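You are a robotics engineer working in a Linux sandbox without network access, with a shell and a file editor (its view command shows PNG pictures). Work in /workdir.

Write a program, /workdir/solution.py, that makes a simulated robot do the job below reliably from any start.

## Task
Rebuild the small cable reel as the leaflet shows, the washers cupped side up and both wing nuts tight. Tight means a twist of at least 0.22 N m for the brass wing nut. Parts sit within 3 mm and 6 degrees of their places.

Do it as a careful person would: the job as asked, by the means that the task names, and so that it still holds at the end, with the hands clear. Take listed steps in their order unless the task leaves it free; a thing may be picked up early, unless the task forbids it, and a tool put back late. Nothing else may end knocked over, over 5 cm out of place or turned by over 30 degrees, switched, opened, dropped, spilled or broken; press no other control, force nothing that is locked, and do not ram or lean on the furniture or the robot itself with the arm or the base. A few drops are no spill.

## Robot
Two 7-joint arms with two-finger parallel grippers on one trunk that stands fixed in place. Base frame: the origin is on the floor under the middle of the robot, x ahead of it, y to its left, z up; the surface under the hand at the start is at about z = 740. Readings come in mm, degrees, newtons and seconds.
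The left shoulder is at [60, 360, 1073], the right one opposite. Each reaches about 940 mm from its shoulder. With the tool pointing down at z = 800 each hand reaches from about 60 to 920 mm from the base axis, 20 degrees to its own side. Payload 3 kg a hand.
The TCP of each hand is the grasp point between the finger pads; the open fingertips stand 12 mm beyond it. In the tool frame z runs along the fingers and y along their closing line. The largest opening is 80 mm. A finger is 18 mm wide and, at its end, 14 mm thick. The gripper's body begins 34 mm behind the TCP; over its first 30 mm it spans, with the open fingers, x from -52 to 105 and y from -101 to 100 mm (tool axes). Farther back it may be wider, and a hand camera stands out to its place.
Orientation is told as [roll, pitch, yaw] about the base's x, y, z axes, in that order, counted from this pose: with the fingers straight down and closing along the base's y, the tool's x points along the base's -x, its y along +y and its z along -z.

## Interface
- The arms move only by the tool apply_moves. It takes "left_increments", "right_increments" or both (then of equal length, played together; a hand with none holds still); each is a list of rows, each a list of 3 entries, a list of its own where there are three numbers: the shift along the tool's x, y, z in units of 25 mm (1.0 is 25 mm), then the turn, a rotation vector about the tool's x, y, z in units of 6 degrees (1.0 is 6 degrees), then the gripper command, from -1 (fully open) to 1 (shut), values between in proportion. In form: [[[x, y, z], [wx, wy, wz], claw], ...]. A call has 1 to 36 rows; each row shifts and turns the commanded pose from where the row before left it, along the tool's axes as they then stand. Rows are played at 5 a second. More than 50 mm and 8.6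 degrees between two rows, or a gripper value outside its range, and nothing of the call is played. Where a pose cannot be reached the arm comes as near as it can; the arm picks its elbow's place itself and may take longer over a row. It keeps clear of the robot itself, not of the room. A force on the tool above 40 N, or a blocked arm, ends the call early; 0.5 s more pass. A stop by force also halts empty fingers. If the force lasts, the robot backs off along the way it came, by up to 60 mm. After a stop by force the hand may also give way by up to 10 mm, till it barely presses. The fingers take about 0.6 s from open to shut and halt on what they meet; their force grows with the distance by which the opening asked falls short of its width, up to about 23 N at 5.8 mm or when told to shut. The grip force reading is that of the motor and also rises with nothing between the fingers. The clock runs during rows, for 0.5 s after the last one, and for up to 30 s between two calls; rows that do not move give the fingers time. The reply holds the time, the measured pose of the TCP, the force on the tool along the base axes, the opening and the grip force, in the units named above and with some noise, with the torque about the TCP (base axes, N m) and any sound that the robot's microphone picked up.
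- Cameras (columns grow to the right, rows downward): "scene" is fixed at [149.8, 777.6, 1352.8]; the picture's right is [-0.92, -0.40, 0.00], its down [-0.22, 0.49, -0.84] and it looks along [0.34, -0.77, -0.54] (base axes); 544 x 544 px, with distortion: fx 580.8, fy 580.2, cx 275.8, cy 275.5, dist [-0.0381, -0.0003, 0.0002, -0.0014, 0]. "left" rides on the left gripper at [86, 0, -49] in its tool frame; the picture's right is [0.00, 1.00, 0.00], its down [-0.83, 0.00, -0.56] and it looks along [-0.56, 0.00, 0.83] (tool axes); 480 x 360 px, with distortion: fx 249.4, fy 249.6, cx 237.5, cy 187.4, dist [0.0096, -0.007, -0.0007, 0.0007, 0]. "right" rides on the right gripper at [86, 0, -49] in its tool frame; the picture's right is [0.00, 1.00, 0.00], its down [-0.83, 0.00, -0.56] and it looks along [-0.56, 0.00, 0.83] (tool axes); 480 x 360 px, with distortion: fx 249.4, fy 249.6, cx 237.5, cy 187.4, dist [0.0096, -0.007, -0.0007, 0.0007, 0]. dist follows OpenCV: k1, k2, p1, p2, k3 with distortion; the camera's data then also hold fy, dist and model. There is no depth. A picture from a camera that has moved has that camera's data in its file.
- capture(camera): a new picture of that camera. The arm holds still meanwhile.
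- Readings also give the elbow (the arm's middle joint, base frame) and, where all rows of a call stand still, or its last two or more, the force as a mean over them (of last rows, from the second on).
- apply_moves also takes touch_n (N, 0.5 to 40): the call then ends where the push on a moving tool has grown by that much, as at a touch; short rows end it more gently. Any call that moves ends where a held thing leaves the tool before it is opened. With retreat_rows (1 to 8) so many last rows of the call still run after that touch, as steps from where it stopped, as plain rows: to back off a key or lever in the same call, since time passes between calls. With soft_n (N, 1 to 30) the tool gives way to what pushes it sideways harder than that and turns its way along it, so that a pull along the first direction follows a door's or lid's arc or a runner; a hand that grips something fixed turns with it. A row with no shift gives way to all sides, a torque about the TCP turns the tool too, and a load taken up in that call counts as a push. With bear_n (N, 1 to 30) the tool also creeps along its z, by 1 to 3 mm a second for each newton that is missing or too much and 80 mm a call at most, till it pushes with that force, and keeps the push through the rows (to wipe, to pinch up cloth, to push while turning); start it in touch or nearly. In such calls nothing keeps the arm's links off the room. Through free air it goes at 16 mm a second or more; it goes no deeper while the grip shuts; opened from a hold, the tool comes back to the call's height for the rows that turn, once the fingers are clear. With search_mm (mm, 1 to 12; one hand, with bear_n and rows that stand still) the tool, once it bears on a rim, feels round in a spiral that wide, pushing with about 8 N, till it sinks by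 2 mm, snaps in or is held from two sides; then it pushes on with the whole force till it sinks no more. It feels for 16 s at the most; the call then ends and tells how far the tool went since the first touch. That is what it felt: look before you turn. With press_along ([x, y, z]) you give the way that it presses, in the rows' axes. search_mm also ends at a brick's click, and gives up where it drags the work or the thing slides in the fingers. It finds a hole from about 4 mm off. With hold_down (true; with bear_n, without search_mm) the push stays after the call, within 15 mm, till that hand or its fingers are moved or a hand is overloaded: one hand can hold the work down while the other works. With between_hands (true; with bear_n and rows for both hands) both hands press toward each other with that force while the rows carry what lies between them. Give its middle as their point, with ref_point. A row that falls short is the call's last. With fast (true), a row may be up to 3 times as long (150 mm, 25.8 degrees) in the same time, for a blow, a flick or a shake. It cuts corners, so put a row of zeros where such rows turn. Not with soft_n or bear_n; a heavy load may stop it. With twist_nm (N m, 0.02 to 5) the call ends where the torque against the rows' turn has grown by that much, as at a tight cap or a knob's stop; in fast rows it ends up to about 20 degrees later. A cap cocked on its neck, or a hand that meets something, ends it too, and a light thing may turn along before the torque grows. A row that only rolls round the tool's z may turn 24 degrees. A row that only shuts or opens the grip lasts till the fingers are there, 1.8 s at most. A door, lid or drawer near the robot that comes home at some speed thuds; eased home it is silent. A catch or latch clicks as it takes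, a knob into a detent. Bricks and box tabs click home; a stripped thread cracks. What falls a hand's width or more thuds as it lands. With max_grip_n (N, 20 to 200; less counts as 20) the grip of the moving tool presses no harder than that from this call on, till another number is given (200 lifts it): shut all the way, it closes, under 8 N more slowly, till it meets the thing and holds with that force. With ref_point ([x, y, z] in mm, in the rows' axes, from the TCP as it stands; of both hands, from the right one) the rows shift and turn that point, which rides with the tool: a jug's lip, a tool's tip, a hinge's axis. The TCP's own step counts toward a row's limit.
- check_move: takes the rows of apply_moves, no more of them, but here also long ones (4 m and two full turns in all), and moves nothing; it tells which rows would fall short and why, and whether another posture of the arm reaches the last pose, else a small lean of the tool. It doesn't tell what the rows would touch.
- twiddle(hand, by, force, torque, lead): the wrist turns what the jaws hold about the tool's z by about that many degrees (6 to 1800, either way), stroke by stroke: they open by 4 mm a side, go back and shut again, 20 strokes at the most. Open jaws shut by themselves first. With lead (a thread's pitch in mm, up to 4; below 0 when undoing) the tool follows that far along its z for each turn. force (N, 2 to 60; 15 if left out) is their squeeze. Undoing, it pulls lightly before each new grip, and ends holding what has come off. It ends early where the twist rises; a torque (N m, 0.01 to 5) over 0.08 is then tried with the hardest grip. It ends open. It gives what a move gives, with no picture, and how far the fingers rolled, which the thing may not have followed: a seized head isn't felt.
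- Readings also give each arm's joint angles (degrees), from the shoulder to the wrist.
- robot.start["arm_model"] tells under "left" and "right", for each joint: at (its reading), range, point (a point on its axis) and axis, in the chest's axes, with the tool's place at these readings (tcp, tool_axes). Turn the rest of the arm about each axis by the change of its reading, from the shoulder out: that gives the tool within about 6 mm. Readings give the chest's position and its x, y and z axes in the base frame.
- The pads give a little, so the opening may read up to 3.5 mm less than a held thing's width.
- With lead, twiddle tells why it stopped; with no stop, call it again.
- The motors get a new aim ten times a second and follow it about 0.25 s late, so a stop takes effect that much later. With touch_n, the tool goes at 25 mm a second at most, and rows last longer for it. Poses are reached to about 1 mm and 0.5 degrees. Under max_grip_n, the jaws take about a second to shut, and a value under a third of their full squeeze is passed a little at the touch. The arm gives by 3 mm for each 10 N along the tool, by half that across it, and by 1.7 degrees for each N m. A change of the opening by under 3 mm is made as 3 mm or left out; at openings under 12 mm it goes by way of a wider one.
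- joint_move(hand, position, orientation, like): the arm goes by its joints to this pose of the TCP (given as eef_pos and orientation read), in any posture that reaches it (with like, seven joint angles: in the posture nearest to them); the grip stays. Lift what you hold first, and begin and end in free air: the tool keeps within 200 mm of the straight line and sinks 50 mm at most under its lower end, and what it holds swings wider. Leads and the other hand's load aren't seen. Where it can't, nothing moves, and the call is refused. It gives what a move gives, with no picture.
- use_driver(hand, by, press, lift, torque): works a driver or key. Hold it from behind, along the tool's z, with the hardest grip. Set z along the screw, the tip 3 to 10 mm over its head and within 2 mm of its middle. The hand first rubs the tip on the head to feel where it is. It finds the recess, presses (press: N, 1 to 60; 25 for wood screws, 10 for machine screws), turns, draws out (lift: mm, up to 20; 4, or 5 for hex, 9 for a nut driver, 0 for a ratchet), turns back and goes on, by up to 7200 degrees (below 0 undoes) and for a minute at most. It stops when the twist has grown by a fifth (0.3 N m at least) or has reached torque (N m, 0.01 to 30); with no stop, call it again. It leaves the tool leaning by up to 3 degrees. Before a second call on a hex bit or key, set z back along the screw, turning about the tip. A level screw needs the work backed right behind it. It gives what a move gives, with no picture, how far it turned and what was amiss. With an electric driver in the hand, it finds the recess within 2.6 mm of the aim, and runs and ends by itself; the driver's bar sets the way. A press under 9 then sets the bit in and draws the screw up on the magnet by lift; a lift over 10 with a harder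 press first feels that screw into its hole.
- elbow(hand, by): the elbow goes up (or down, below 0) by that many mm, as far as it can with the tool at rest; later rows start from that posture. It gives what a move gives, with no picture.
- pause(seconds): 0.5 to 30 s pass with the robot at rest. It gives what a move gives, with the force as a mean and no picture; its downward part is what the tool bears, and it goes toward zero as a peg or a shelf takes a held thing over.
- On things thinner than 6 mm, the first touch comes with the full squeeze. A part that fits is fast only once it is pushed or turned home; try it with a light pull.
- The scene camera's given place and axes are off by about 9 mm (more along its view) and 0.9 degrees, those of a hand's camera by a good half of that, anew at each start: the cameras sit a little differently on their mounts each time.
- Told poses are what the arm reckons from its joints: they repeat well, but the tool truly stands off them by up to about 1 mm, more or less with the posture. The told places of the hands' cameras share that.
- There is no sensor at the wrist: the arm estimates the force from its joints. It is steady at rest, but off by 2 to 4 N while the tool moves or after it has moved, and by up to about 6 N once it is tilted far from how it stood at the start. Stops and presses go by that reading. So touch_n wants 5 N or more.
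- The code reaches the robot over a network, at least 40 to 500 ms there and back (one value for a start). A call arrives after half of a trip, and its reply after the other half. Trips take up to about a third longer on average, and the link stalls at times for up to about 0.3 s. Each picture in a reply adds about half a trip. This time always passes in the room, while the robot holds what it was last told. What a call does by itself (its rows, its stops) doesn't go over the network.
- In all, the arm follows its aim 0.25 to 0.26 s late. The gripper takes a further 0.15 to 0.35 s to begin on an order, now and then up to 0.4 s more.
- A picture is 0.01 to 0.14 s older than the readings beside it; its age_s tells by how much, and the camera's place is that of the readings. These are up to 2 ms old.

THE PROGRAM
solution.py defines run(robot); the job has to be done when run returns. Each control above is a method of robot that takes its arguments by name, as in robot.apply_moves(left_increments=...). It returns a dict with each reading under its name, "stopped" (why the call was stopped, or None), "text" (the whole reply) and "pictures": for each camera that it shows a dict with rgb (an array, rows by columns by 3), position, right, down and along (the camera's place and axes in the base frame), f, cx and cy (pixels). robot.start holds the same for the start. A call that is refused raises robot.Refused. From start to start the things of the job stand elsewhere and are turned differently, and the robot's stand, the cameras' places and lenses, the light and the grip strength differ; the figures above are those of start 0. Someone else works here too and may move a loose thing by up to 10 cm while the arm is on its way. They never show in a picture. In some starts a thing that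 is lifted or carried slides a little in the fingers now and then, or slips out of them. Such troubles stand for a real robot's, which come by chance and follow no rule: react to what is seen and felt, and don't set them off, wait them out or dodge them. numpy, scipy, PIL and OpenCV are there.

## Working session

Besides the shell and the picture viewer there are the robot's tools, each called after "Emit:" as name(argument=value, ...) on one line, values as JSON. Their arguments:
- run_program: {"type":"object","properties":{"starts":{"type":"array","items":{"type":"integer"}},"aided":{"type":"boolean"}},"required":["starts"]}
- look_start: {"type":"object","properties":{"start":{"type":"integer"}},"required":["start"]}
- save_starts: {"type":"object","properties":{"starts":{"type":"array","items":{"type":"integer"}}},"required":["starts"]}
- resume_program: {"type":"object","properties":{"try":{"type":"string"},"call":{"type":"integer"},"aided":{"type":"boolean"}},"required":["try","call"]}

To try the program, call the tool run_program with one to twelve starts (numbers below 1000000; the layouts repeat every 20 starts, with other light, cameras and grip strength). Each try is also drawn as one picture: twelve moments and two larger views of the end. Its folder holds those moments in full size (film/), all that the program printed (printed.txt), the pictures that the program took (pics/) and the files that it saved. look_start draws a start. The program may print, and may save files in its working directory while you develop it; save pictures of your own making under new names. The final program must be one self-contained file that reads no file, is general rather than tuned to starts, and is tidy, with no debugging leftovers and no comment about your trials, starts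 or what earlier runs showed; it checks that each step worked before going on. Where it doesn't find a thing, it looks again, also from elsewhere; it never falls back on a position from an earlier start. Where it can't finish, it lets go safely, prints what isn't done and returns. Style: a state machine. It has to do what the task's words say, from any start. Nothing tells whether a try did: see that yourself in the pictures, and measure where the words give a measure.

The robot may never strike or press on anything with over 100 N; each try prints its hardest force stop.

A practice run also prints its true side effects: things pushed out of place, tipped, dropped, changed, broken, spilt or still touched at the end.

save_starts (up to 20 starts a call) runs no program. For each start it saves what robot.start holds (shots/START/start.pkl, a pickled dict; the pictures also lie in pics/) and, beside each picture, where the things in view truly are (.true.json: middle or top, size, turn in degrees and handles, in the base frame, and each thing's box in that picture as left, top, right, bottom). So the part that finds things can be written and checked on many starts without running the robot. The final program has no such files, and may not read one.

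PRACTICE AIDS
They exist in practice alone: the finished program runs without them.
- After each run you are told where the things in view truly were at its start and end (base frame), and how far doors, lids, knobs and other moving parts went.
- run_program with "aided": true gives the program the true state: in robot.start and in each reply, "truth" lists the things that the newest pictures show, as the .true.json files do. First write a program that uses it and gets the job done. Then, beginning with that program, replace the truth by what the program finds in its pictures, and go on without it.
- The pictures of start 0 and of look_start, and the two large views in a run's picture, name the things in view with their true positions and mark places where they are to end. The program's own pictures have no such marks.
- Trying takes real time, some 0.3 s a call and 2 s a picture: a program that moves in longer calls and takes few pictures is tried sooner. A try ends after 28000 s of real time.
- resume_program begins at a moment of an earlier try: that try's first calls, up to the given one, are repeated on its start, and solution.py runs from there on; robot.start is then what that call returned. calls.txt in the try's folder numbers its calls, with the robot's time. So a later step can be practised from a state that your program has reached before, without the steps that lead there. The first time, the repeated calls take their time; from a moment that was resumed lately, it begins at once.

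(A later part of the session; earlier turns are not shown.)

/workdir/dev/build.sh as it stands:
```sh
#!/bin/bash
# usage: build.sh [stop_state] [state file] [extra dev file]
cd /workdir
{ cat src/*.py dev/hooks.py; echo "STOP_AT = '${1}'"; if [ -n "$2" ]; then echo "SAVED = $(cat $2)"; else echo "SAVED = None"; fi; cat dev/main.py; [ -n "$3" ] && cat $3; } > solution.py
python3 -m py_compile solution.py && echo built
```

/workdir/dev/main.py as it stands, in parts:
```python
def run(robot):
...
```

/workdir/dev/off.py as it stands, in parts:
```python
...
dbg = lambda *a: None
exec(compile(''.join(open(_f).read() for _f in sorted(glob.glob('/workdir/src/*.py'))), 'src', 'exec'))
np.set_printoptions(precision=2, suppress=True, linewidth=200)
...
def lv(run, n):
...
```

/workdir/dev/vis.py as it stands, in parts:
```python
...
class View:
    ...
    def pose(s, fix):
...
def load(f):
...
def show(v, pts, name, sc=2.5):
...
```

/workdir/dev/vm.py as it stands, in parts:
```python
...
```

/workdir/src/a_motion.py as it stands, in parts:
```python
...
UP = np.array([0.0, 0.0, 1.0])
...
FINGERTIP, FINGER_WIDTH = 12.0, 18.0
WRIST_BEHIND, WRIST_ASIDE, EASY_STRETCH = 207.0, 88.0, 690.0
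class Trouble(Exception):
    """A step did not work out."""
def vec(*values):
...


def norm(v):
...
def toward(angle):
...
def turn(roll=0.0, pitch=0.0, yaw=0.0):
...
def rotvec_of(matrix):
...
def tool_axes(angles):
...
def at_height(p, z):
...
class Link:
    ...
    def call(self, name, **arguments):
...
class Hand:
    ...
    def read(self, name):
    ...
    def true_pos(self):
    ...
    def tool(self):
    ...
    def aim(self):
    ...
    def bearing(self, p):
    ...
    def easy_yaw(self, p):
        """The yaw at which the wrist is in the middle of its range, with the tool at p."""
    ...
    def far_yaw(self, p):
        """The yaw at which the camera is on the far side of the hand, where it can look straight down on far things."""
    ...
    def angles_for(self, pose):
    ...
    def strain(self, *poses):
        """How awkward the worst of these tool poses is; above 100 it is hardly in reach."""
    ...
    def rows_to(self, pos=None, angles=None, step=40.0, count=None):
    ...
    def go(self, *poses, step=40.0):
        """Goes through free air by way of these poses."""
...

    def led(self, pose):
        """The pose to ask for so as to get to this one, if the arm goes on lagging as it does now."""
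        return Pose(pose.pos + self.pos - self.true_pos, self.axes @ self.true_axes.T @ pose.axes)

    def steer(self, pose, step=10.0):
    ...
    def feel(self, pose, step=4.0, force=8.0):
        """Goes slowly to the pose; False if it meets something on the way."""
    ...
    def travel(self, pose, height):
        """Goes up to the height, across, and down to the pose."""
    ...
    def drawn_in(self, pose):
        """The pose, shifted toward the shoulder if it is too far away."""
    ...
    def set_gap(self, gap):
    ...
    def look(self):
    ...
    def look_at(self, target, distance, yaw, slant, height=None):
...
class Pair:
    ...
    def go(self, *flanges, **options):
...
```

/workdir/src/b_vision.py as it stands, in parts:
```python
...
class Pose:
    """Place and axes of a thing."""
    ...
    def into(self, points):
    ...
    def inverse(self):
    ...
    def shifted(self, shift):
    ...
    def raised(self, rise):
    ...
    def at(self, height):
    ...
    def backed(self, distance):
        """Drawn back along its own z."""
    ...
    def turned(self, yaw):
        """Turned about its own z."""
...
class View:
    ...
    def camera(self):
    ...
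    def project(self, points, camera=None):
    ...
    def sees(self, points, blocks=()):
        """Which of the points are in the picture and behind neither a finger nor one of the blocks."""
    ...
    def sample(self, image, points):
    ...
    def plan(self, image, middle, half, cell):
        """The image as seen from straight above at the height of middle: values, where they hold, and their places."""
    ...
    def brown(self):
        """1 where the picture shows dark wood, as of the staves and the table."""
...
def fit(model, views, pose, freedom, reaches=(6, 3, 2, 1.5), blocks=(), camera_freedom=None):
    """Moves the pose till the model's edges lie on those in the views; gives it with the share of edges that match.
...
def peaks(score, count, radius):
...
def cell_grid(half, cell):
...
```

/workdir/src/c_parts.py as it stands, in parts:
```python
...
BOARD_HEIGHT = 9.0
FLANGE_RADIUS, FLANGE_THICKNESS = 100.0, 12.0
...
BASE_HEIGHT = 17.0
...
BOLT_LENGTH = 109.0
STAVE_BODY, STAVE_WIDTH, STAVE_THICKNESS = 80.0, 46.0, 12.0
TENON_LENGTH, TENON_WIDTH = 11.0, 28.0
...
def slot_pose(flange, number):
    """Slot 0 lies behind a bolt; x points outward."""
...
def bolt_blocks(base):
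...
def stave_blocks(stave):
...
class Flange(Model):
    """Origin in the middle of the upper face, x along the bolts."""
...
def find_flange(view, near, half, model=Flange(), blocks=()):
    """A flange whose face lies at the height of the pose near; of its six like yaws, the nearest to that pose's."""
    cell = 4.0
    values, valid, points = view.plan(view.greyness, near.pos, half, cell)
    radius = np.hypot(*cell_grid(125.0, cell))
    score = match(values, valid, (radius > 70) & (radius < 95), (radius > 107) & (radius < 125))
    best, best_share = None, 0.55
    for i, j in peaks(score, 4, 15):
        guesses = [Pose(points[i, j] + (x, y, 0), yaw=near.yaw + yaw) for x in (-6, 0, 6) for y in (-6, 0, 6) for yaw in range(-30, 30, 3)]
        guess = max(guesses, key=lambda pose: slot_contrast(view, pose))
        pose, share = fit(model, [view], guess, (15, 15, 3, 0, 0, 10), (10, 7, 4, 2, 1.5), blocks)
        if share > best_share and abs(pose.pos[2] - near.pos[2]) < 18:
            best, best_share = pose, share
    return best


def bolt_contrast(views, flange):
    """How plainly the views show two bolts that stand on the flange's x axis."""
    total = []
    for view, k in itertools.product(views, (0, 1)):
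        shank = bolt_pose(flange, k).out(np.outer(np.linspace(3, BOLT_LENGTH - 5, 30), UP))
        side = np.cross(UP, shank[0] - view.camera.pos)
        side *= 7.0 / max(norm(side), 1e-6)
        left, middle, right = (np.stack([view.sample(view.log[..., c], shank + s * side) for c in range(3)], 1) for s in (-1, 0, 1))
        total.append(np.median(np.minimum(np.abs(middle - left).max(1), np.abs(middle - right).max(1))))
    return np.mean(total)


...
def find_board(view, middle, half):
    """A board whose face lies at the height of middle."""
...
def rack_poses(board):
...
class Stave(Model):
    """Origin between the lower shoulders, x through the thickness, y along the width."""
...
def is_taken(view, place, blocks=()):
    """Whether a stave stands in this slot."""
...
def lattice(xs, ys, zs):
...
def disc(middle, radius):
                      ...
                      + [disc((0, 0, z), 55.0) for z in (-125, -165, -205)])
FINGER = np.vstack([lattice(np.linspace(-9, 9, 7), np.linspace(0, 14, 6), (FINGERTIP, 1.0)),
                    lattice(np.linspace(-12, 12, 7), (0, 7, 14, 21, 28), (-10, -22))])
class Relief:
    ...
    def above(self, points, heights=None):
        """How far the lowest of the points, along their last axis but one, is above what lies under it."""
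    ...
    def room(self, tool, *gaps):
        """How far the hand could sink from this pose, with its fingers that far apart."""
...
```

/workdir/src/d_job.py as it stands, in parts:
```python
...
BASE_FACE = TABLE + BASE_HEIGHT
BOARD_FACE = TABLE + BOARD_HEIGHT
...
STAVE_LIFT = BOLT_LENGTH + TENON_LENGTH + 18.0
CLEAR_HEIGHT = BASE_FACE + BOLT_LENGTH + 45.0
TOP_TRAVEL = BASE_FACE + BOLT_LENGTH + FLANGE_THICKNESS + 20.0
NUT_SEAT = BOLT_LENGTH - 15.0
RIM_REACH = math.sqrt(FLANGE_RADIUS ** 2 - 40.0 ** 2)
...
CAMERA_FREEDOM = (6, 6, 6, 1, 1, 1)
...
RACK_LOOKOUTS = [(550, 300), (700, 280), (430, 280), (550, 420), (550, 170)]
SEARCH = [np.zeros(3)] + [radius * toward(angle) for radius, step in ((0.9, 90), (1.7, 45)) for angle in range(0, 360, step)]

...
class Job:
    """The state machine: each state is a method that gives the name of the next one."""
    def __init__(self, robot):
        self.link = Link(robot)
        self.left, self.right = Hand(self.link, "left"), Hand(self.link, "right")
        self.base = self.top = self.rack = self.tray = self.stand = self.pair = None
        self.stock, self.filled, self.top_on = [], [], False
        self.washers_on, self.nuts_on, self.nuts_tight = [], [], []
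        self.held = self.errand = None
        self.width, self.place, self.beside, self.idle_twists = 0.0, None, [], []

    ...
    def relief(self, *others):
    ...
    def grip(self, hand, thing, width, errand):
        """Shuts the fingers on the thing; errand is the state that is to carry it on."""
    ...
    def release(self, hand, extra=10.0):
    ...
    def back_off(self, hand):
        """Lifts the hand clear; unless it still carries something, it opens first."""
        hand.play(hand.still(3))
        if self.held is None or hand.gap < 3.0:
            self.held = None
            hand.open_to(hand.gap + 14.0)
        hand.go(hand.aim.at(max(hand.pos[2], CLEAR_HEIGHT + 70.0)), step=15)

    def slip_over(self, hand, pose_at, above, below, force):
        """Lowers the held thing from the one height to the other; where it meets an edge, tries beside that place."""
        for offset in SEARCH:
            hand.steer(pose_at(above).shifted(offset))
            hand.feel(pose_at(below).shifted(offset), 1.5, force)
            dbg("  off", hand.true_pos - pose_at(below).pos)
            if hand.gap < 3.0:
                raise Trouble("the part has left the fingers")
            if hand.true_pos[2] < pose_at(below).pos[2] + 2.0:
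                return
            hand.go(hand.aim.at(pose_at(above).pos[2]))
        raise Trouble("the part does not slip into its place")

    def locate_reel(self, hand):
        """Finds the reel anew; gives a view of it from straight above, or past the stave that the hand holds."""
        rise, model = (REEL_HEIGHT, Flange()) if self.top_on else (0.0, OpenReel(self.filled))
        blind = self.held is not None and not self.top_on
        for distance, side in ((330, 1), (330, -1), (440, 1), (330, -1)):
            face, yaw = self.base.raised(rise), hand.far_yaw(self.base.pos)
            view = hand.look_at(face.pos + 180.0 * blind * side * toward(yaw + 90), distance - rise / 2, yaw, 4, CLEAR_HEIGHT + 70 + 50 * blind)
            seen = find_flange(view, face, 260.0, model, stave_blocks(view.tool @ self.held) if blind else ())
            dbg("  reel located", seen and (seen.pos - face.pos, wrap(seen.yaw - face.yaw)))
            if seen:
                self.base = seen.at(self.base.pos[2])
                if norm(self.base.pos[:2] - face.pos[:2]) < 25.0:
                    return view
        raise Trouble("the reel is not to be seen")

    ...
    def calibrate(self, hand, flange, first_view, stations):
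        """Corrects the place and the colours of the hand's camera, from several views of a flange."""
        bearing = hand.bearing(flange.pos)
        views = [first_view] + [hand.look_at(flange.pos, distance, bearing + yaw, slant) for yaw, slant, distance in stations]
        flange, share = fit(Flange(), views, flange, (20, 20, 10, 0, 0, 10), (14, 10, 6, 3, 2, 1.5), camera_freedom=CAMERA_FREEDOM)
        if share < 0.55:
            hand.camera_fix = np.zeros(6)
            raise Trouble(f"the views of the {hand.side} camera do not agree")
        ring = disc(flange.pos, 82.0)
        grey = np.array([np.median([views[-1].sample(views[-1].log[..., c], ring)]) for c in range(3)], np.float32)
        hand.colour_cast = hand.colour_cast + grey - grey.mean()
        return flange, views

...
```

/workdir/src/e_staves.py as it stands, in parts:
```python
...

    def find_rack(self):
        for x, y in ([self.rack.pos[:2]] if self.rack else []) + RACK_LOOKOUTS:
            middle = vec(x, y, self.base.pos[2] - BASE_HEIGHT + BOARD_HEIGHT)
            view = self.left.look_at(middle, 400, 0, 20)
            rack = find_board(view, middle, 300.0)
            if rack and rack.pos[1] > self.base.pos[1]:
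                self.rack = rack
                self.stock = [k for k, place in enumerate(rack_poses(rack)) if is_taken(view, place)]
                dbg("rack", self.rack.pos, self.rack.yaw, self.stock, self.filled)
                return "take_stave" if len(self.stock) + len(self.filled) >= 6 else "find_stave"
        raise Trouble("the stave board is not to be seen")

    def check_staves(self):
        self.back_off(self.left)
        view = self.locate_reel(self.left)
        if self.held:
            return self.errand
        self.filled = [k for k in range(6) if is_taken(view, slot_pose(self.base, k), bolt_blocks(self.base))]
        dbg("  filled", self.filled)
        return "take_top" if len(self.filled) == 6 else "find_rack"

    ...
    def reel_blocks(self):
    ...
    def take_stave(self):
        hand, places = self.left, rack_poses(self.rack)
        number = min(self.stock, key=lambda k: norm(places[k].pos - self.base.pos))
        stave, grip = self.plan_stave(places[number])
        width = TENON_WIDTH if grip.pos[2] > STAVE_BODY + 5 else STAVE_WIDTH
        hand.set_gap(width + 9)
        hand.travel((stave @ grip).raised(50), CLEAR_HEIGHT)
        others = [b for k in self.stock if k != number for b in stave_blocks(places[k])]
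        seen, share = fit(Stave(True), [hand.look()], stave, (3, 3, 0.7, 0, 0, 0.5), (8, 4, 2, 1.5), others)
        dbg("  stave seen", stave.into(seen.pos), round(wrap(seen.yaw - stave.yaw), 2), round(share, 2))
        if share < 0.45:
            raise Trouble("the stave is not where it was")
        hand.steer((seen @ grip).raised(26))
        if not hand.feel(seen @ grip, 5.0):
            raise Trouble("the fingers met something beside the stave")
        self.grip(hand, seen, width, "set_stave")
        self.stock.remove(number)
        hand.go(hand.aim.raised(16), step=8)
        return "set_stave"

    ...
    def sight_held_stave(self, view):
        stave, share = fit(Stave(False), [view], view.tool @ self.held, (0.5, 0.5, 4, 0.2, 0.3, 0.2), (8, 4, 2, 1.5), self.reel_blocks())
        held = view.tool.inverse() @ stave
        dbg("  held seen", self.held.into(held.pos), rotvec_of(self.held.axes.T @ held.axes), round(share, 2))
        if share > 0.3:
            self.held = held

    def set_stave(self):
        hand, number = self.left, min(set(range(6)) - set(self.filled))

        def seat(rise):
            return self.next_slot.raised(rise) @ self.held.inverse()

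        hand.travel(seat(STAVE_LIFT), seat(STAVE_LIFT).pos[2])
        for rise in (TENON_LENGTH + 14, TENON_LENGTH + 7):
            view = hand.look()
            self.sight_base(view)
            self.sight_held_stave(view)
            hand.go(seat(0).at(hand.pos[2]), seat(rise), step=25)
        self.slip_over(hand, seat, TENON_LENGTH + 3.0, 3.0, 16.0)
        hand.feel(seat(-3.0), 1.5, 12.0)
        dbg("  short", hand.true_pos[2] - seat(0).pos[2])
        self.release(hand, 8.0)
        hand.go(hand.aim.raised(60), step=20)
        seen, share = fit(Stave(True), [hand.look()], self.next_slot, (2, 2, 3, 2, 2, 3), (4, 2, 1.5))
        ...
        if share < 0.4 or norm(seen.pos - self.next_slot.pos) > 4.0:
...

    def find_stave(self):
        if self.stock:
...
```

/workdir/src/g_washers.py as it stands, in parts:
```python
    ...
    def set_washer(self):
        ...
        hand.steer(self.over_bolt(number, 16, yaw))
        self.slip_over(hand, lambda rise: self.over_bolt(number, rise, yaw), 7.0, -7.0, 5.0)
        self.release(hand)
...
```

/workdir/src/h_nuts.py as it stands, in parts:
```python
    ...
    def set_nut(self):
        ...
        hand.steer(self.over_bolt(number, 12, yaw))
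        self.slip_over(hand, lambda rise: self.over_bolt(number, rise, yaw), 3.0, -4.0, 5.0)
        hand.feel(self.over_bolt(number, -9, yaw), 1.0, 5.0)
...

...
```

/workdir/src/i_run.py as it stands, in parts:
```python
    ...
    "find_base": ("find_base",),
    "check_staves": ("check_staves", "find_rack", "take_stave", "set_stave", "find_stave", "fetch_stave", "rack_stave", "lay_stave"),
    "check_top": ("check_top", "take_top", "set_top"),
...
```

```bash
cd /workdir && cat > dev/ed.py <<'E'
import os; os.chdir('/workdir')
def sub(p, a, b):
    p='src/'+p+'.py'; s=open(p).read(); assert s.count(a)==1, (p, a, s.count(a)); open(p,'w').write(s.replace(a,b))
def span(p, a, b, new):
    p='src/'+p+'.py'; s=open(p).read(); i=s.index(a); j=s.index(b,i) if b else len(s); open(p,'w').write(s[:i]+new+s[j:])
E
python3 - <<'E'
exec(open('/workdir/dev/ed.py').read())
span('d_job','    def slip_over(','    def locate_reel','''    def slip_over(self, hand, pose_at, above, enough, below, force):
        """Lowers the held thing from above to below; where it meets an edge before it is low enough, tries beside that place."""
        for offset in SEARCH:
            hand.steer(pose_at(above).shifted(offset))
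            hand.feel(pose_at(below).shifted(offset), 1.5, force)
            dbg("  off", hand.true_pos - pose_at(below).pos)
            if hand.gap < self.width - 5.0:
                raise Trouble("the part has left the fingers")
            if hand.true_pos[2] < pose_at(enough).pos[2]:
                return
            hand.go(hand.aim.at(pose_at(above).pos[2]))
        raise Trouble("the part does not slip into its place")

''')
sub('e_staves','''        self.slip_over(hand, seat, TENON_LENGTH + 3.0, 3.0, 16.0)
        hand.feel(seat(-3.0), 1.5, 12.0)''','''        self.slip_over(hand, seat, TENON_LENGTH + 7.0, TENON_LENGTH - 3.0, -4.0, 10.0)''')
sub('e_staves','for rise in (TENON_LENGTH + 14, TENON_LENGTH + 7):','for rise in (TENON_LENGTH + 16, TENON_LENGTH + 9):')
sub('g_washers','yaw), 7.0, -7.0, 5.0)','yaw), 7.0, -5.0, -7.0, 5.0)')
sub('h_nuts','yaw), 3.0, -4.0, 5.0)','yaw), 3.0, -2.0, -4.0, 5.0)')
sub('e_staves','''        stave, share = fit(Stave(False), [view], view.tool @ self.held, (0.5, 0.5, 4, 0.2, 0.3, 0.2), (8, 4, 2, 1.5), self.reel_blocks())
''','''        guesses = [(view.tool @ self.held).backed(slide) for slide in (0, 3, 6, 9, 12)]
        fits = [fit(Stave(False), [view], guess, (0.5, 0.5, 2, 0.2, 0.3, 0.2), (4, 2, 1.5), self.reel_blocks()) for guess in guesses]
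        stave, share = max(fits, key=lambda result: result[1])
''')
sub('d_job','''        flange, share = fit(Flange(), views, flange, (20, 20, 10, 0, 0, 10), (14, 10, 6, 3, 2, 1.5), camera_freedom=CAMERA_FREEDOM)
''','''        flange = agree(views, flange)
        flange, share = fit(Flange(), views, flange, (20, 20, 10, 0, 0, 10), (10, 6, 3, 2, 1.5), camera_freedom=CAMERA_FREEDOM)
''')
sub('c_parts','abs(pose.pos[2] - near.pos[2]) < 18:','abs(pose.pos[2] - near.pos[2]) < 24:')
sub('c_parts','def bolt_contrast(views, flange):','''def agree(views, flange):
    """Shifts the camera on its hand till the views show the flange in about one place; gives that pose."""
    sightings = [(view, find_flange(view, flange, 150.0)) for view in views]
    rows = [np.c_[np.eye(3), -view.told.axes, seen.pos - flange.pos] for view, seen in sightings if seen]
    system = np.vstack(rows + [np.c_[np.diag([0.01, 0.01, 0.05, 0.1, 0.1, 0.1]), np.zeros(6)]])
    shifts = np.linalg.lstsq(system[:, :6], system[:, 6], rcond=None)[0]
    views[0].hand.camera_fix[:3] += shifts[3:]
    return flange.shifted(shifts[:3])


def bolt_contrast(views, flange):''')
span('e_staves','    def find_rack(self):','    def check_staves','''    def find_rack(self):
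        for x, y in ([self.rack.pos[:2]] if self.rack else []) + RACK_LOOKOUTS:
            middle = vec(x, y, self.base.pos[2] - BASE_HEIGHT + BOARD_HEIGHT)
            view = self.left.look_at(middle, 400, 0, 20)
            rack = find_board(view, middle, 300.0)
            if rack and norm(rack.pos - middle) > 90.0:
                view = self.left.look_at(rack.pos, 400, 0, 20)
                rack = find_board(view, rack.pos, 300.0)
            if rack and rack.pos[1] > self.base.pos[1]:
                self.rack = rack
                self.stock = [k for k, place in enumerate(rack_poses(rack)) if is_taken(view, place)]
                dbg("rack", self.rack.pos, self.rack.yaw, self.stock, self.filled)
                return "take_stave" if len(self.stock) + len(self.filled) >= 6 else "find_stave"
        raise Trouble("the stave board is not to be seen")

''')
E
cat > dev/b3.py <<'E'
exec(open('/workdir/dev/off.py').read())
for run in ('028_start18','028_start9','028_start1'):
    vs=[lv(run,n) for n in (11,13,15,17)]
    f=find_flange(vs[0],Pose((600,50,BASE_FACE)),420.)
    g=agree(vs,f); print(f.pos,g.pos,vs[0].hand.camera_fix)
    p,s=fit(Flange(),vs,g,(20,20,10,0,0,10),(10,6,3,2,1.5),camera_freedom=CAMERA_FREEDOM); print('  ',p.pos,p.yaw,s,vs[0].hand.camera_fix)
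j=eval(open('/workdir/runs/028_start9/state025.txt').read())['job']; held=Pose(*j['held'][1:]); base=Pose(*j['base'][1:])
for n in (27,29):
    v=lv('028_start9',n)
    print([(round((v.tool@held).into(p.pos)[2],1),round(s,2)) for p,s in [fit(Stave(False),[v],(v.tool@held).backed(k),(0.5,0.5,2,0.2,0.3,0.2),(4,2,1.5),bolt_blocks(base)) for k in (0,3,6,9,12)]])
E
python3 dev/b3.py; for s in 1 2 6 15 19; do grep -A12 "STATE dropped" runs/028_start$s/log.txt | grep capture | tr -d '\n' | sed 's/ capture left//g'; echo; done
```

```text
[467.36 -88.8  768.36] [482.89 -87.42 759.71] [ 0.82 10.11 15.44  0.    0.    0.  ]
   [483.16 -87.47 758.  ] -28.494586860450493 0.937442502299908 [ 2.32  7.07 17.55 -0.4  -0.27 -0.25]
[420.78  18.61 755.96] [429.12  13.99 757.29] [-4.7   8.42  0.54  0.    0.    0.  ]
   [429.21  14.03 757.44] -3.594132429352202 0.9696691176470589 [-4.54  6.58  0.21 -0.39 -0.04  0.23]
[559.6   20.2  753.92] [566.71  21.89 758.58] [ 1.24  6.44 -2.29  0.    0.    0.  ]
   [567.15  22.33 757.35] 25.15208696250552 0.9690063810391978 [ 0.47  2.22 -0.73 -0.61  0.19 -0.51]
[(np.float64(-0.1), 0.74), (np.float64(-0.5), 0.74), (np.float64(-5.2), 0.52), (np.float64(-9.1), 0.51), (np.float64(-13.3), 0.42)]
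[(np.float64(0.1), 0.56), (np.float64(-4.3), 0.62), (np.float64(-7.0), 0.73), (np.float64(-7.3), 0.76), (np.float64(-13.0), 0.64)]
   #97   #99   #101   #103   #111   #113   #115
   #80   #82   #84   #86   #94   #96   #98
   #46   #48   #50   #52   #60   #62   #64
   #63   #65   #67   #69   #77   #79   #81
   #97   #99   #101   #103   #111   #113   #115
```

```bash
cd /workdir && python3 dev/vm.py m.png 3 0.8 runs/028_start1/v{111,113,115}.pkl runs/028_start19/v{111,113,115}.pkl runs/028_start2/v094.pkl runs/028_start15/v077.pkl runs/028_start6/v060.pkl
```

```text
(no output)
```

View /workdir/m.png

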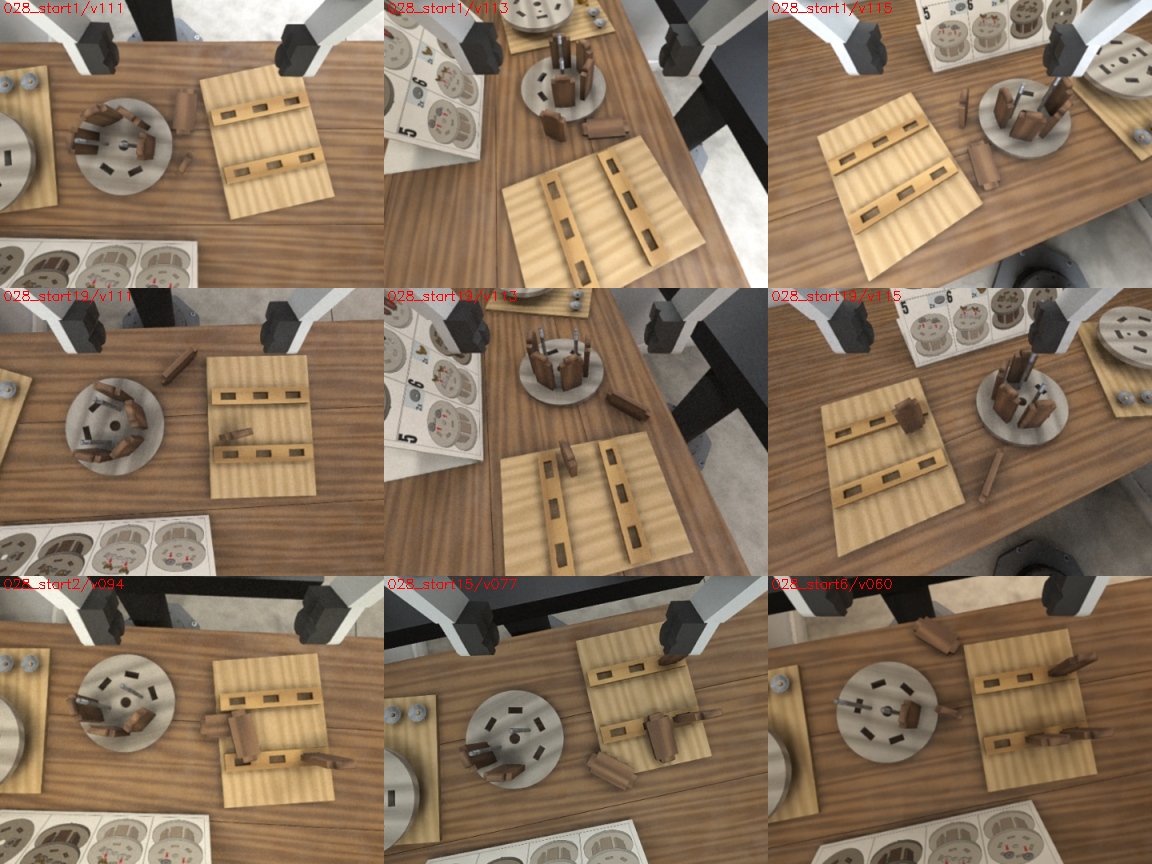

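```bash
cd /workdir && cat > src/c_parts2.py <<'E'


# ---------------------------------------------------------------- a stave that has fallen

STAVE_HALVES = vec(STAVE_THICKNESS, STAVE_WIDTH, STAVE_BODY) / 2
STAVE_MIDDLE = Pose((0, 0, STAVE_BODY / 2))
STAVE_POINTS = np.vstack([lattice((-6, 6), (-23, 0, 23), np.linspace(-40, 40, 9)), lattice((-6, 6), (-14, 14), (-50, 50))])
RESTING = [turn(), turn(pitch=90), turn(roll=90)]
LEANING = [turn(pitch=pitch) for pitch in (-68, -45, -22, 22, 45, 68)]


class LooseStave(Model):
    """Origin in the middle. Each piece of an edge comes with the normals of the two faces that meet there."""
    either_way = True

    def __init__(self, spacing):
        x, y, z = np.eye(3)
        half, wide, narrow, end = STAVE_THICKNESS / 2, STAVE_WIDTH / 2, TENON_WIDTH / 2, STAVE_BODY / 2 + TENON_LENGTH - 1.0
        pieces = []
        for i, j, k in itertools.product((-1, 1), repeat=3):
            shoulder = vec(i * half, j * wide, k * STAVE_BODY / 2)
            neck, tip = vec(i * half, j * narrow, shoulder[2]), vec(i * half, j * narrow, k * end)
            for a, b, one, other in ((shoulder, shoulder * (1, 1, 0), i * x, j * y), (shoulder, neck, i * x, k * z), (neck, tip, i * x, j * y),
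                                     (tip, tip * (1, 0, 1), i * x, k * z), (shoulder, shoulder * (0, 1, 1), j * y, k * z)):
                count = max(1, round(norm(b - a) / spacing))
                pieces += [np.r_[a + (n + 0.5) / count * (b - a), np.abs(b - a) / norm(b - a), one, other] for n in range(count)]
        self.pieces = np.array(pieces)

    def facing(self, eyes):
        """For each eye and piece, how many of its two faces show."""
        points = self.pieces[:, :3]
        return sum((eyes @ normals.T > (points * normals).sum(1)).astype(np.int8) for normals in (self.pieces[:, 6:9], self.pieces[:, 9:]))

    def outline(self, eye):
        pieces = self.pieces[self.facing(eye) > 0]
        return np.c_[pieces[:, :6], pieces[:, 6:9] + pieces[:, 9:]]


class EdgeMap:
    """How much more of an edge a view shows at each pixel, and in each direction, than round about."""
    DIRECTIONS = 12

    def __init__(self, view):
        self.view, self.brown = view, view.brown
        down, right = np.gradient(view.log.mean(2))
        layers = []
        for angle in np.arange(self.DIRECTIONS) * 180.0 / self.DIRECTIONS:
            c, s, _ = toward(angle)
            edge = np.clip((np.abs(c * down - s * right) - np.abs(c * right + s * down)) / 0.05, 0, 1).astype(np.float32)
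            edge = cv2.GaussianBlur(cv2.dilate(edge, np.ones((3, 3))), (0, 0), 1.0)
            layers.append(edge - cv2.blur(edge, (31, 31)))
        self.layers = np.array(layers)

    def likeness(self, model, middles, axes):
        """How well a stave with these axes, at each of these places, explains the view."""
        view = self.view
        centres = view.project(middles)
        steps = np.stack([view.project(middles + axis) - centres for axis in axes.T], 1)
        pixels = np.round(view.project(middles[:, None] + model.pieces[:, :3] @ axes.T)).astype(int).clip(0, np.subtract(self.brown.shape[::-1], 1))
        layers = np.round(np.arctan2(steps[..., 1], steps[..., 0]) / np.pi * self.DIRECTIONS).astype(int) % self.DIRECTIONS
        which = model.pieces[:, 3:6].argmax(1)
        weights = (model.facing((view.camera.pos - middles) @ axes) > 0) * np.linalg.norm(steps, axis=2)[:, which]
        edges = (self.layers[layers[:, which], pixels[..., 1], pixels[..., 0]] * weights).sum(1) / weights.sum(1)
        inside = view.sample(self.brown, middles[:, None] + lattice((0,), (-14, 14), (-30, 0, 30)) @ axes.T).mean(1)
        return edges - 0.3 * (1.0 - inside)


def stave_guesses(views, relief, middle, half, postures, blocks):
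    """Likely poses of a stave that rests on the relief in one of these postures, the best first."""
    model, maps, cell = LooseStave(13.0), [EdgeMap(view) for view in views], 6.0
    x, y = cell_grid(half, cell)
    places = np.stack([middle[0] + x, middle[1] + y, 0 * x], -1).reshape(-1, 3)
    best, poses = np.zeros(len(places)), np.zeros((len(places), 4, 3))
    for posture in postures:
        for yaw in range(0, 180, 9):
            axes = turn(yaw=yaw) @ posture
            middles = places - relief.above(places[:, None] + STAVE_POINTS @ axes.T)[:, None] * UP
            if yaw == 0:
                shown = np.array([view.sees(middles, blocks) for view in views])
                browns = np.array([view.sample(edges.brown, middles) for view, edges in zip(views, maps)])
                tried = np.flatnonzero((shown * browns).sum(0) > 1.2)
            scores = np.array([edges.likeness(model, middles[tried], axes) for edges in maps])
            scores = (scores * shown[:, tried]).sum(0) / np.sqrt(len(views) * shown[:, tried].sum(0))
            better = tried[scores > best[tried]]
            best[better] = scores[scores > best[tried]]
            poses[better, 0], poses[better, 1:] = middles[better], axes
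    poses = poses.reshape(*x.shape, 4, 3)
    return [(Pose(poses[i, j, 0], poses[i, j, 1:]), best.reshape(x.shape)[i, j]) for i, j in peaks(best.reshape(x.shape), 6, 3)]
E
cat > dev/ls.py <<'E'
exec(open('/workdir/dev/off.py').read())
def unflat(x):
    if isinstance(x, tuple) and x[0] == 'POSE': return Pose(x[1], x[2])
    if isinstance(x, tuple) and x[0] == 'ARR': return np.array(x[1])
    if isinstance(x, list): return [unflat(y) for y in x]
    if isinstance(x, dict): return {k: unflat(y) for k, y in x.items()}
    return x
def samples(runs):
  for run in runs:
    L=open(f'/workdir/runs/{run}/log.txt').read()
    for m in re.finditer(r'STATE dropped after call (\d+)',L):
        n=int(m[1]); job=Job.__new__(Job); job.__dict__.update(unflat(eval(open(f'/workdir/runs/{run}/state{n:03d}.txt').read()))['job'])
        views=[lv(run,n+k) for k in (2,4,6)]
        tt={tuple(t['centre']):t for v in views for t in v.reading['truth'] if t['name']=='reel stave'}
        known=[slot_pose(job.base,k).out((0,0,40)) for k in range(6)]+[p.out((0,0,40)) for p in rack_poses(job.rack)]
        loose=[t for c,t in tt.items() if min(norm(np.array(c)-k) for k in known)>6]
        yield run,n,job,views,loose
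E
cat > dev/ls1.py <<'E'
exec(open('/workdir/dev/ls.py').read())
for run,n,job,views,loose in samples(['028_start%d'%s for s in (1,2,6,15,19)]):
    t0=time.time(); mid=(job.rack.pos+job.base.pos)/2
    blocks=job.reel_blocks()+[b for k in job.stock for b in stave_blocks(rack_poses(job.rack)[k])]
    g=stave_guesses(views,job.relief(),mid,290.,RESTING,blocks)
    out=[]
    for p,s in g:
        q,sh=fit(LooseStave(3.),views,p,(8,8,8,12,12,12),(5,3,2,1.5),blocks)
        d=min(norm(q.pos-t['centre']) for t in loose)
        out.append('%.2f/%.2f/%d'%(s,sh,d))
    print(run[4:],n,[(int(t['centre'][2]),t['tilt']) for t in loose],' '.join(out),'%.0fs'%(time.time()-t0))
E
python3 dev/ls1.py
```

```text
start1 95 [(746, 90)] 0.28/0.65/2 0.22/0.44/169 0.22/0.43/86 0.18/0.47/84 0.18/0.47/102 0.17/0.40/41 8s
start1 109 [(746, 90), (791, 0)] 0.33/0.65/0 0.31/0.66/1 0.24/0.47/58 0.19/0.45/85 0.18/0.35/36 0.18/0.45/83 7s
start2 78 [(755, 90)] 0.32/0.72/2 0.19/0.36/142 0.19/0.38/187 0.17/0.40/209 0.16/0.33/79 0.16/0.43/75 7s
start2 92 [(767, 90), (755, 90)] 0.34/0.68/1 0.21/0.37/144 0.21/0.50/4 0.18/0.32/194 0.17/0.28/39 0.16/0.36/208 7s
start6 44 [(791, 0)] 0.29/0.73/0 0.22/0.56/132 0.20/0.38/265 0.19/0.38/126 0.19/0.48/274 0.19/0.41/28 7s
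start6 58 [(746, 90), (791, 0)] 0.33/0.62/1 0.27/0.68/0 0.20/0.40/265 0.19/0.44/123 0.19/0.49/237 0.18/0.42/60 7s
start15 61 [(755, 90)] 0.31/0.72/1 0.22/0.40/91 0.22/0.48/211 0.21/0.43/228 0.20/0.43/136 0.20/0.42/172 7s
start15 75 [(765, 101), (755, 90)] 0.34/0.64/2 0.30/0.72/1 0.21/0.56/214 0.21/0.38/171 0.21/0.42/228 0.20/0.40/247 7s
start19 95 [(763, 90)] 0.22/0.75/3 0.20/0.49/146 0.17/0.38/264 0.17/0.42/189 0.17/0.41/224 0.17/0.54/80 8s
start19 109 [(763, 90), (800, 0)] 0.37/0.84/1 0.22/0.79/3 0.19/0.56/80 0.17/0.46/36 0.17/0.46/291 0.16/0.36/34 7s
```

```bash
cd /workdir && python3 - <<'E'
import pickle
d=pickle.load(open('shots/0/start.pkl','rb'))
m=d['arm_model']['left']
for j in (m['joints'] if 'joints' in m else m.values()): print(str(j)[:150])
E
grep -rhi -E "fall short|would be reached|would all" runs/*/printed.txt runs/*/log.txt 2>/dev/null | cut -c1-420 | awk '{k=substr($0,1,28)} !(k in s){s[k]=1; print}' | head -6; grep -n "check_move" -r dev/*.py src_v1/*.py | cut -c1-220 | head -5
```

```text
[4.97, 2.25, -0.22, 116.72, 0.0, 61.02, 4.75]
[[-164.0, 164.0], [-99.0, 99.0], [-164.0, 164.0], [6.0, 174.0], [-164.0, 164.0], [-33.0, 179.0], [-209.0, 119.0]]
[[60.0, 360.0, 0.0], [60.0, 360.0, 0.0], [72.4, 358.9, 315.8], [154.5, 352.1, 312.5], [529.1, 320.9, 198.7], [529.1, 320.9, 198.7], [616.9, 313.6, 91.
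[[0.0, 0.0, -1.0], [0.0867, 0.9962, 0.0], [-0.0392, 0.0034, -0.9992], [0.0829, 0.9966, 0.0001], [-0.8718, 0.0725, 0.4844], [0.0829, 0.9966, 0.0001], [
[False, False, False, False, False, False, False]
[616.9, 313.6, -8.3]
[[-1.0, 0.0001, -0.0002], [0.0001, 1.0, 0.0001], [0.0002, 0.0001, -1.0]]
{'stopped': None, 'text': 'left hand would fall short: row 2 (row 2: the arm is stretched; short by 148.0 mm and 0.0 degrees; no clear posture reaches the last pose from here)', 'left hand would fall short': 'row 2 (row 2: the arm is stretched; short by 148.0 mm and 0.0 degrees; no clear posture reaches the last pose from here)', 'pictures': {}}
dev/e3.py:9:    r = robot.check_move(left_increments=[[[-10,0,0],[0,0,0],-1], [[-10,0,0],[0,0,0],-1]])
dev/e3.py:11:    r = robot.check_move(left_increments=[[[0,0,0],[0,0,-25],-1]])
dev/hooks.py:19:    elif name != 'check_move':
```

```bash
cd /workdir && cat > dev/fk.py <<'E'
import pickle,re,sys,numpy as np
from scipy.spatial.transform import Rotation as R
AM=pickle.load(open('/workdir/shots/0/start.pkl','rb'))['arm_model']
def fk(side,q):
    m=AM[side]; P=np.array(m['point']+[m['tcp']],float); A=np.array(m['axis'],float)
    for k in range(7):
        r=R.from_rotvec(A[k]/np.linalg.norm(A[k])*(q[k]-m['at'][k]),degrees=True)
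        P[k+1:]=r.apply(P[k+1:]-P[k])+P[k]
        if k<6: A[k+1:]=r.apply(A[k+1:])
    return P+[0,0,1073]
if __name__=='__main__':
  np.set_printoptions(precision=0,suppress=True)
  for run in sys.argv[1:]:
    low=[]
    for l in open(f'/workdir/runs/{run}/log.txt'):
        m=re.search(r'#(\d+) .* apply (.) .* o\[(.*?)\].* j\[(.*?)\]',l)
        if m:
            q=[float(x) for x in m[4].split(',')]; P=fk({'l':'left','r':'right'}[m[2]],q); low.append((P[5,2],m[1],m[2],m[3],q,P[3],P[5],P[7]))
    print(run,*min(low,key=lambda x:x[0])[1:])
E
python3 dev/fk.py 027_start0 027_start5; grep -l "stand_nut\|o\[.*,7[56]\.[0-9]," runs/*/log.txt | tr '\n' ' '
```

```text
027_start0 232 r 0.8,76.4,174.1 [-100.0, -35.0, 141.0, 158.0, -135.0, 65.0, 19.0] [ 152. -139. 1295.] [ 280. -208.  930.] [ 458. -258.  803.]
027_start5 230 r -0.7,76.1,162.9 [-112.0, -34.0, 143.0, 159.0, -135.0, 66.0, 19.0] [ 193. -164. 1298.] [ 297. -251.  930.] [ 462. -331.  799.]
runs/015_start1/log.txt runs/024_start1/log.txt runs/025_start5/log.txt runs/026_start0/log.txt runs/026_start5/log.txt runs/027_start0/log.txt runs/027_start5/log.txt 
```

```bash
cd /workdir && python3 - <<'E'
exec(open('/workdir/dev/ed.py').read())
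sub('a_motion','''    def led(self, pose):
        """The pose to ask for so as to get to this one''','''    def reaches(self, *poses):
        """Whether the arm would get through these poses; nothing moves."""
        before = self.pos, self.angles
        rows = [row for pose in poses for row in self.rows_to(pose.pos, self.angles_for(pose), count=36 // len(poses))]
        self.pos, self.angles = before
        reply = self.link.call("check_move", **{f"{self.side}_increments": rows})
        dbg("  check", reply["text"][:200])
        return not any("fall short" in key for key in reply)

    def led(self, pose):
        """The pose to ask for so as to get to this one''')
sub('c_parts2','''    return [(Pose(poses[i, j, 0], poses[i, j, 1:]), best.reshape(x.shape)[i, j]) for i, j in peaks(best.reshape(x.shape), 6, 3)]
''','''    return [(Pose(poses[i, j, 0], poses[i, j, 1:]), best.reshape(x.shape)[i, j]) for i, j in peaks(best.reshape(x.shape), 8, 3)]


def fit_loose_stave(views, guess, blocks):
    return fit(LooseStave(3.0), views, guess, (8, 8, 8, 12, 12, 12), (6, 4, 3, 2, 1.5), blocks)
''')
sub('c_parts','FINGER = np.vstack(','''WRIST = disc((0, 0, -WRIST_BEHIND), WRIST_ASIDE + 55.0)
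FINGER = np.vstack(''')
sub('d_job','CLEAR_HEIGHT = BASE_FACE + BOLT_LENGTH + 45.0\n','CLEAR_HEIGHT = BASE_FACE + BOLT_LENGTH + 45.0\nTURNING_HEIGHT = CLEAR_HEIGHT + 70.0\n')
sub('d_job','max(hand.pos[2], CLEAR_HEIGHT + 70.0)','max(hand.pos[2], TURNING_HEIGHT)')
sub('d_job','CLEAR_HEIGHT + 70 + 50 * blind','TURNING_HEIGHT + 50 * blind')
sub('d_job','self.held = self.errand = None','self.held = self.errand = self.fallen = None')
span('e_staves','    def find_stave(self):',None,'''    # ------------------------------------------------------------ a stave that has fallen

    def standing_blocks(self):
        return self.reel_blocks() + [b for k in self.stock for b in stave_blocks(rack_poses(self.rack)[k])]

    def views_around(self, point, distance):
        hand = self.left
        stations = ((hand.far_yaw(point), 8), (hand.bearing(point) - 80, 25), (hand.bearing(point) + 10, 25))
        return [hand.look_at(point, distance, yaw, slant, max(hand.pos[2], CLEAR_HEIGHT)) for yaw, slant in stations]

    def find_stave(self):
        relief, blocks = self.relief(), self.standing_blocks()
        for part in (0.5, 1.3, -0.3):
            middle = at_height(self.base.pos + part * (self.rack.pos - self.base.pos), BOARD_FACE)
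            views = self.views_around(middle, 420)
            for postures in (RESTING, LEANING):
                guesses = [(*fit_loose_stave(views, guess, blocks), score) for guess, score in stave_guesses(views, relief, middle, 290.0, postures, blocks)]
                for stave, share, score in sorted(guesses, key=lambda guess: -guess[1] - guess[2])[:2]:
                    dbg("  fallen?", stave.pos, stave.tilt, share, score)
                    if share + score > 0.72:
                        self.fallen, share = fit_loose_stave(self.views_around(stave.pos, 250), stave, blocks)
                        dbg("  fallen", self.fallen.pos, self.fallen.tilt, share, relief.above(self.fallen.out(STAVE_POINTS)))
                        if share > 0.55:
                            return "fetch_stave"
        if self.stock:
            return "take_stave"
        raise Trouble("a stave is missing")

    def rack_plans(self, held, width, relief):
        """Ways to stand the stave in the rack with the hand on it like this: cost, the slot's number, and the stave's pose there."""
        for number, flip in itertools.product(set(range(6)) - set(self.stock), (0, 180)):
            seat = rack_poses(self.rack)[number].turned(flip)
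            tool = seat @ held.inverse()
            wrist = tool.out(WRIST)
            if relief.room(tool, width, width + 14) > 3.0 and relief.above(wrist, relief.coarse) > 0 and wrist[:, 0].mean() < self.rack.pos[0] + 120.0:
                yield self.left.strain(tool, tool.at(TURNING_HEIGHT)) + 0.2 * (180 - tool.tilt), number, seat

    def fetch_plans(self):
        """Ways to take the fallen stave such that it can be stood in the rack: cost, tool pose, the stave's pose, width, and seat."""
        relief = self.relief()
        for flip, side, pitch, place in itertools.product((0, 180), range(0, 360, 90), range(-80, 81, 5), (28.0, 14.0)):
            stave = Pose(self.fallen.pos, self.fallen.axes @ turn(roll=flip))
            tips = stave @ Pose((0, 0, place), tool_axes((0, pitch, side)))
            width, lean = STAVE_THICKNESS if side % 180 else STAVE_WIDTH, 180 - tips.tilt
            depth = next((d for d in (3, 1.5, 0, -1.5) if lean < 42 and relief.room(tips.backed(FINGERTIP - d), width, width + 10) > 0.5), None)
            if depth is not None:
                tool, stave = tips.backed(FINGERTIP - depth), stave @ STAVE_MIDDLE.inverse()
                for cost, _, seat in self.rack_plans(tool.inverse() @ stave, width, relief):
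                    yield cost + self.left.strain(tool) + 0.3 * lean - 3 * depth - 0.2 * place + 5 * (side % 180 > 0), tool, stave, width, seat

    def fetch_stave(self):
        hand = self.left
        for _, tool, stave, width, seat in sorted(self.fetch_plans(), key=lambda plan: plan[0])[:24:2]:
            put = seat @ stave.inverse() @ tool
            if hand.reaches(hand.drawn_in(tool.at(TURNING_HEIGHT)), tool, *(hand.drawn_in(pose.at(TURNING_HEIGHT)) for pose in (tool, put)), put):
                break
        else:
            return "take_stave" if self.stock and norm(self.fallen.pos - self.base.pos) > FLANGE_RADIUS + 30.0 else "drag_stave"
        dbg("  fetch", _, tool.pos, hand.angles_for(tool), width, put.pos, hand.angles_for(put))
        hand.set_gap(width + 10)
        hand.travel(tool.raised(40), TURNING_HEIGHT)
        hand.steer(tool.raised(30))
        hand.feel(tool, 3.0, 6.0)
        dbg("  down", hand.true_pos - tool.pos)
        if hand.true_pos[2] > tool.pos[2] + 6.0:
            raise Trouble("the fingers met something beside the stave")
        self.grip(hand, stave, width, "rack_stave")
        hand.go(hand.aim.raised(30), step=10)
        return "rack_stave"

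    def rack_stave(self):
        hand = self.left
        for _, number, place in sorted(self.rack_plans(self.held, self.width, self.relief()), key=lambda plan: plan[0]):
            put = place @ self.held.inverse()
            if hand.reaches(hand.aim.at(TURNING_HEIGHT), hand.drawn_in(put.at(TURNING_HEIGHT)), put):
                break
        else:
            raise Trouble("the stave cannot be stood in the rack")
        hand.travel(put.raised(TENON_LENGTH + 22), TURNING_HEIGHT)
        view = hand.look()
        guesses = [(view.tool @ self.held @ STAVE_MIDDLE).shifted(slide * way) for slide, way in ((0, UP), (-5, UP), (5, view.tool.axes[:, 2]))]
        seen, share = max((fit(LooseStave(2.0), [view], guess, (2, 2, 2, 2, 2, 2), (8, 4, 2, 1.5)) for guess in guesses), key=lambda result: result[1])
        dbg("  held seen", guesses[0].into(seen.pos), rotvec_of(guesses[0].axes.T @ seen.axes), share)
        if share > 0.45:
            self.held = view.tool.inverse() @ seen @ STAVE_MIDDLE.inverse()
        self.slip_over(hand, lambda rise: place.raised(rise) @ self.held.inverse(), TENON_LENGTH + 7.0, TENON_LENGTH - 5.0, -1.0, 8.0, 2.0)
        self.release(hand, 14.0)
        hand.go(hand.aim.raised(40), step=10)
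        hand.go(hand.drawn_in(hand.aim.at(TURNING_HEIGHT)))
        return "find_rack"

    def drag_stave(self):
        """Draws a stave that cannot be taken as it lies, by the fingertips, to where it has more room."""
        hand, relief = self.left, self.relief()
        points = self.fallen.out(STAVE_POINTS)
        beside = np.vstack([points + 22.0 * toward(angle) for angle in range(0, 360, 45)])

        def freedom(way):
            along = sum(min(1.0, relief.above(points + part * way)) for part in (0.2, 0.4, 0.7, 1.0))
            return 3 * along + np.minimum(1.0, relief.above((beside + way)[:, None])).mean() - 0.001 * abs(self.fallen.pos[0] + way[0] - self.rack.pos[0])

        way = max((45.0 * toward(angle) for angle in range(0, 360, 15)), key=freedom)
        spot = at_height(self.fallen.pos, self.fallen.pos[2] + (STAVE_HALVES / np.maximum(np.abs(self.fallen.axes[2]), 1e-3)).min() + FINGERTIP)
        tools = [Pose(spot, tool_axes((0, 0, hand.easy_yaw(spot) + yaw))) for yaw in range(-120, 121, 20)]
        tool = max(tools, key=lambda tool: min(5.0, *(relief.room(tool.shifted(part * way), 0.0) for part in (0, 0.5, 1))) - 0.1 * hand.strain(tool))
        dbg("  drag", way, tool.pos, relief.room(tool, 0.0))
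        hand.set_gap(0)
        hand.travel(tool.raised(max(20.0, 10.0 - relief.room(tool, 0.0))), TURNING_HEIGHT)
        hand.feel(tool.raised(-10), 3.0, 6.0)
        hand.go(Pose(hand.true_pos - 3.0 * UP, tool.axes))
        hand.feel(hand.tool.shifted(way), 5.0, 15.0)
        return "check_staves"
''')
sub('d_job','def slip_over(self, hand, pose_at, above, enough, below, force):','def slip_over(self, hand, pose_at, above, enough, below, force, spread=1.0):')
sub('d_job','''        for offset in SEARCH:
            hand.steer(pose_at(above)''','''        for offset in spread * SEARCH:
            hand.steer(pose_at(above)''')
sub('d_job','SEARCH = [np.zeros(3)] + [radius * toward(angle) for radius, step in ((0.9, 90), (1.7, 45)) for angle in range(0, 360, step)]','SEARCH = np.array([radius * toward(angle) for radius, step in ((0.0, 360), (0.9, 90), (1.7, 45)) for angle in range(0, 360, step)])')
sub('i_run','"rack_stave", "lay_stave"','"rack_stave", "drag_stave"')
sub('e_staves','''        others = [b for k in self.stock if k != number for b in stave_blocks(places[k])]
''','''        others = [b for k in self.stock if k != number for b in stave_blocks(places[k])]
''')
E
for r in 028_start19:109 028_start2:92 028_start15:75 028_start1:109 028_start6:58; do :; done
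cat > dev/at.py <<'E'
START_AT = "check_staves"
MAX_TROUBLES = 3
E
dev/build.sh take_top runs/028_start19/state109.txt dev/at.py
```

```text
built
```

Emit:
resume_program(try="028_start19", call=109, aided=true)

```text
start 19: the program ran to its end; ended at 392 s after 100 calls; force stops 0; side effects: none; picture: runs/030_start19/film.png
truly, at the start (base frame, mm): bolted reel flange middle [598.0, -18.0, 803.0], turned -18.0 degrees; reel stave middle [552.0, 354.0, 801.0], turned -1.0 degrees; reel stave middle [550.0, 286.0, 801.0], turned -1.0 degrees; reel stave middle [549.0, 218.0, 801.0], turned -1.0 degrees; reel stave middle [672.0, 351.0, 801.0], turned -1.0 degrees; reel stave middle [670.0, 283.0, 801.0], turned -1.0 degrees; reel stave middle [669.0, 215.0, 801.0], turned -1.0 degrees; loose reel flange middle [635.0, -360.0, 790.0], turned -110.0 degrees; cupped washer middle [514.0, -230.0, 761.0], turned -110.0 degrees; cupped washer middle [497.0, -279.0, 761.0], turned -110.0 degrees; brass wing nut middle [467.0, -403.0, 757.0], turned -49.0 degrees; brass wing nut middle [507.0, -424.0, 757.0], turned 99.0 degrees; stave board middle [610.0, 285.0, 750.0], turned -91.0 degrees; flange board middle [592.0, -344.0, 762.0], turned -110.0 degrees; leaflet middle [886.0, -46.0, 873.0], turned -90.0 degrees
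truly, at the end (base frame, mm): bolted reel flange middle [598.0, -18.0, 803.0], turned -18.0 degrees; reel stave middle [610.0, -74.0, 797.0], turned -78.0 degrees; reel stave middle [586.0, 39.0, 797.0], turned -78.0 degrees; reel stave middle [653.0, -35.0, 797.0], turned 163.0 degrees; reel stave middle [555.0, -57.0, 797.0], turned 42.0 degrees; reel stave middle [543.0, 0.0, 797.0], turned -18.0 degrees; reel stave middle [641.0, 22.0, 797.0], turned -138.0 degrees; loose reel flange middle [635.0, -360.0, 790.0], turned -110.0 degrees; cupped washer middle [514.0, -230.0, 761.0], turned -110.0 degrees; cupped washer middle [497.0, -279.0, 761.0], turned -110.0 degrees; brass wing nut middle [467.0, -403.0, 757.0], turned -49.0 degrees; brass wing nut middle [507.0, -424.0, 757.0], turned 99.0 degrees; flange board middle [592.0, -344.0, 762.0], turned -110.0 degrees; leaflet middle [886.0, -46.0, 873.0], turned -90.0 degrees; stave board middle [610.0, 285.0, 750.0], turned -91.0 degrees
END take_top
```

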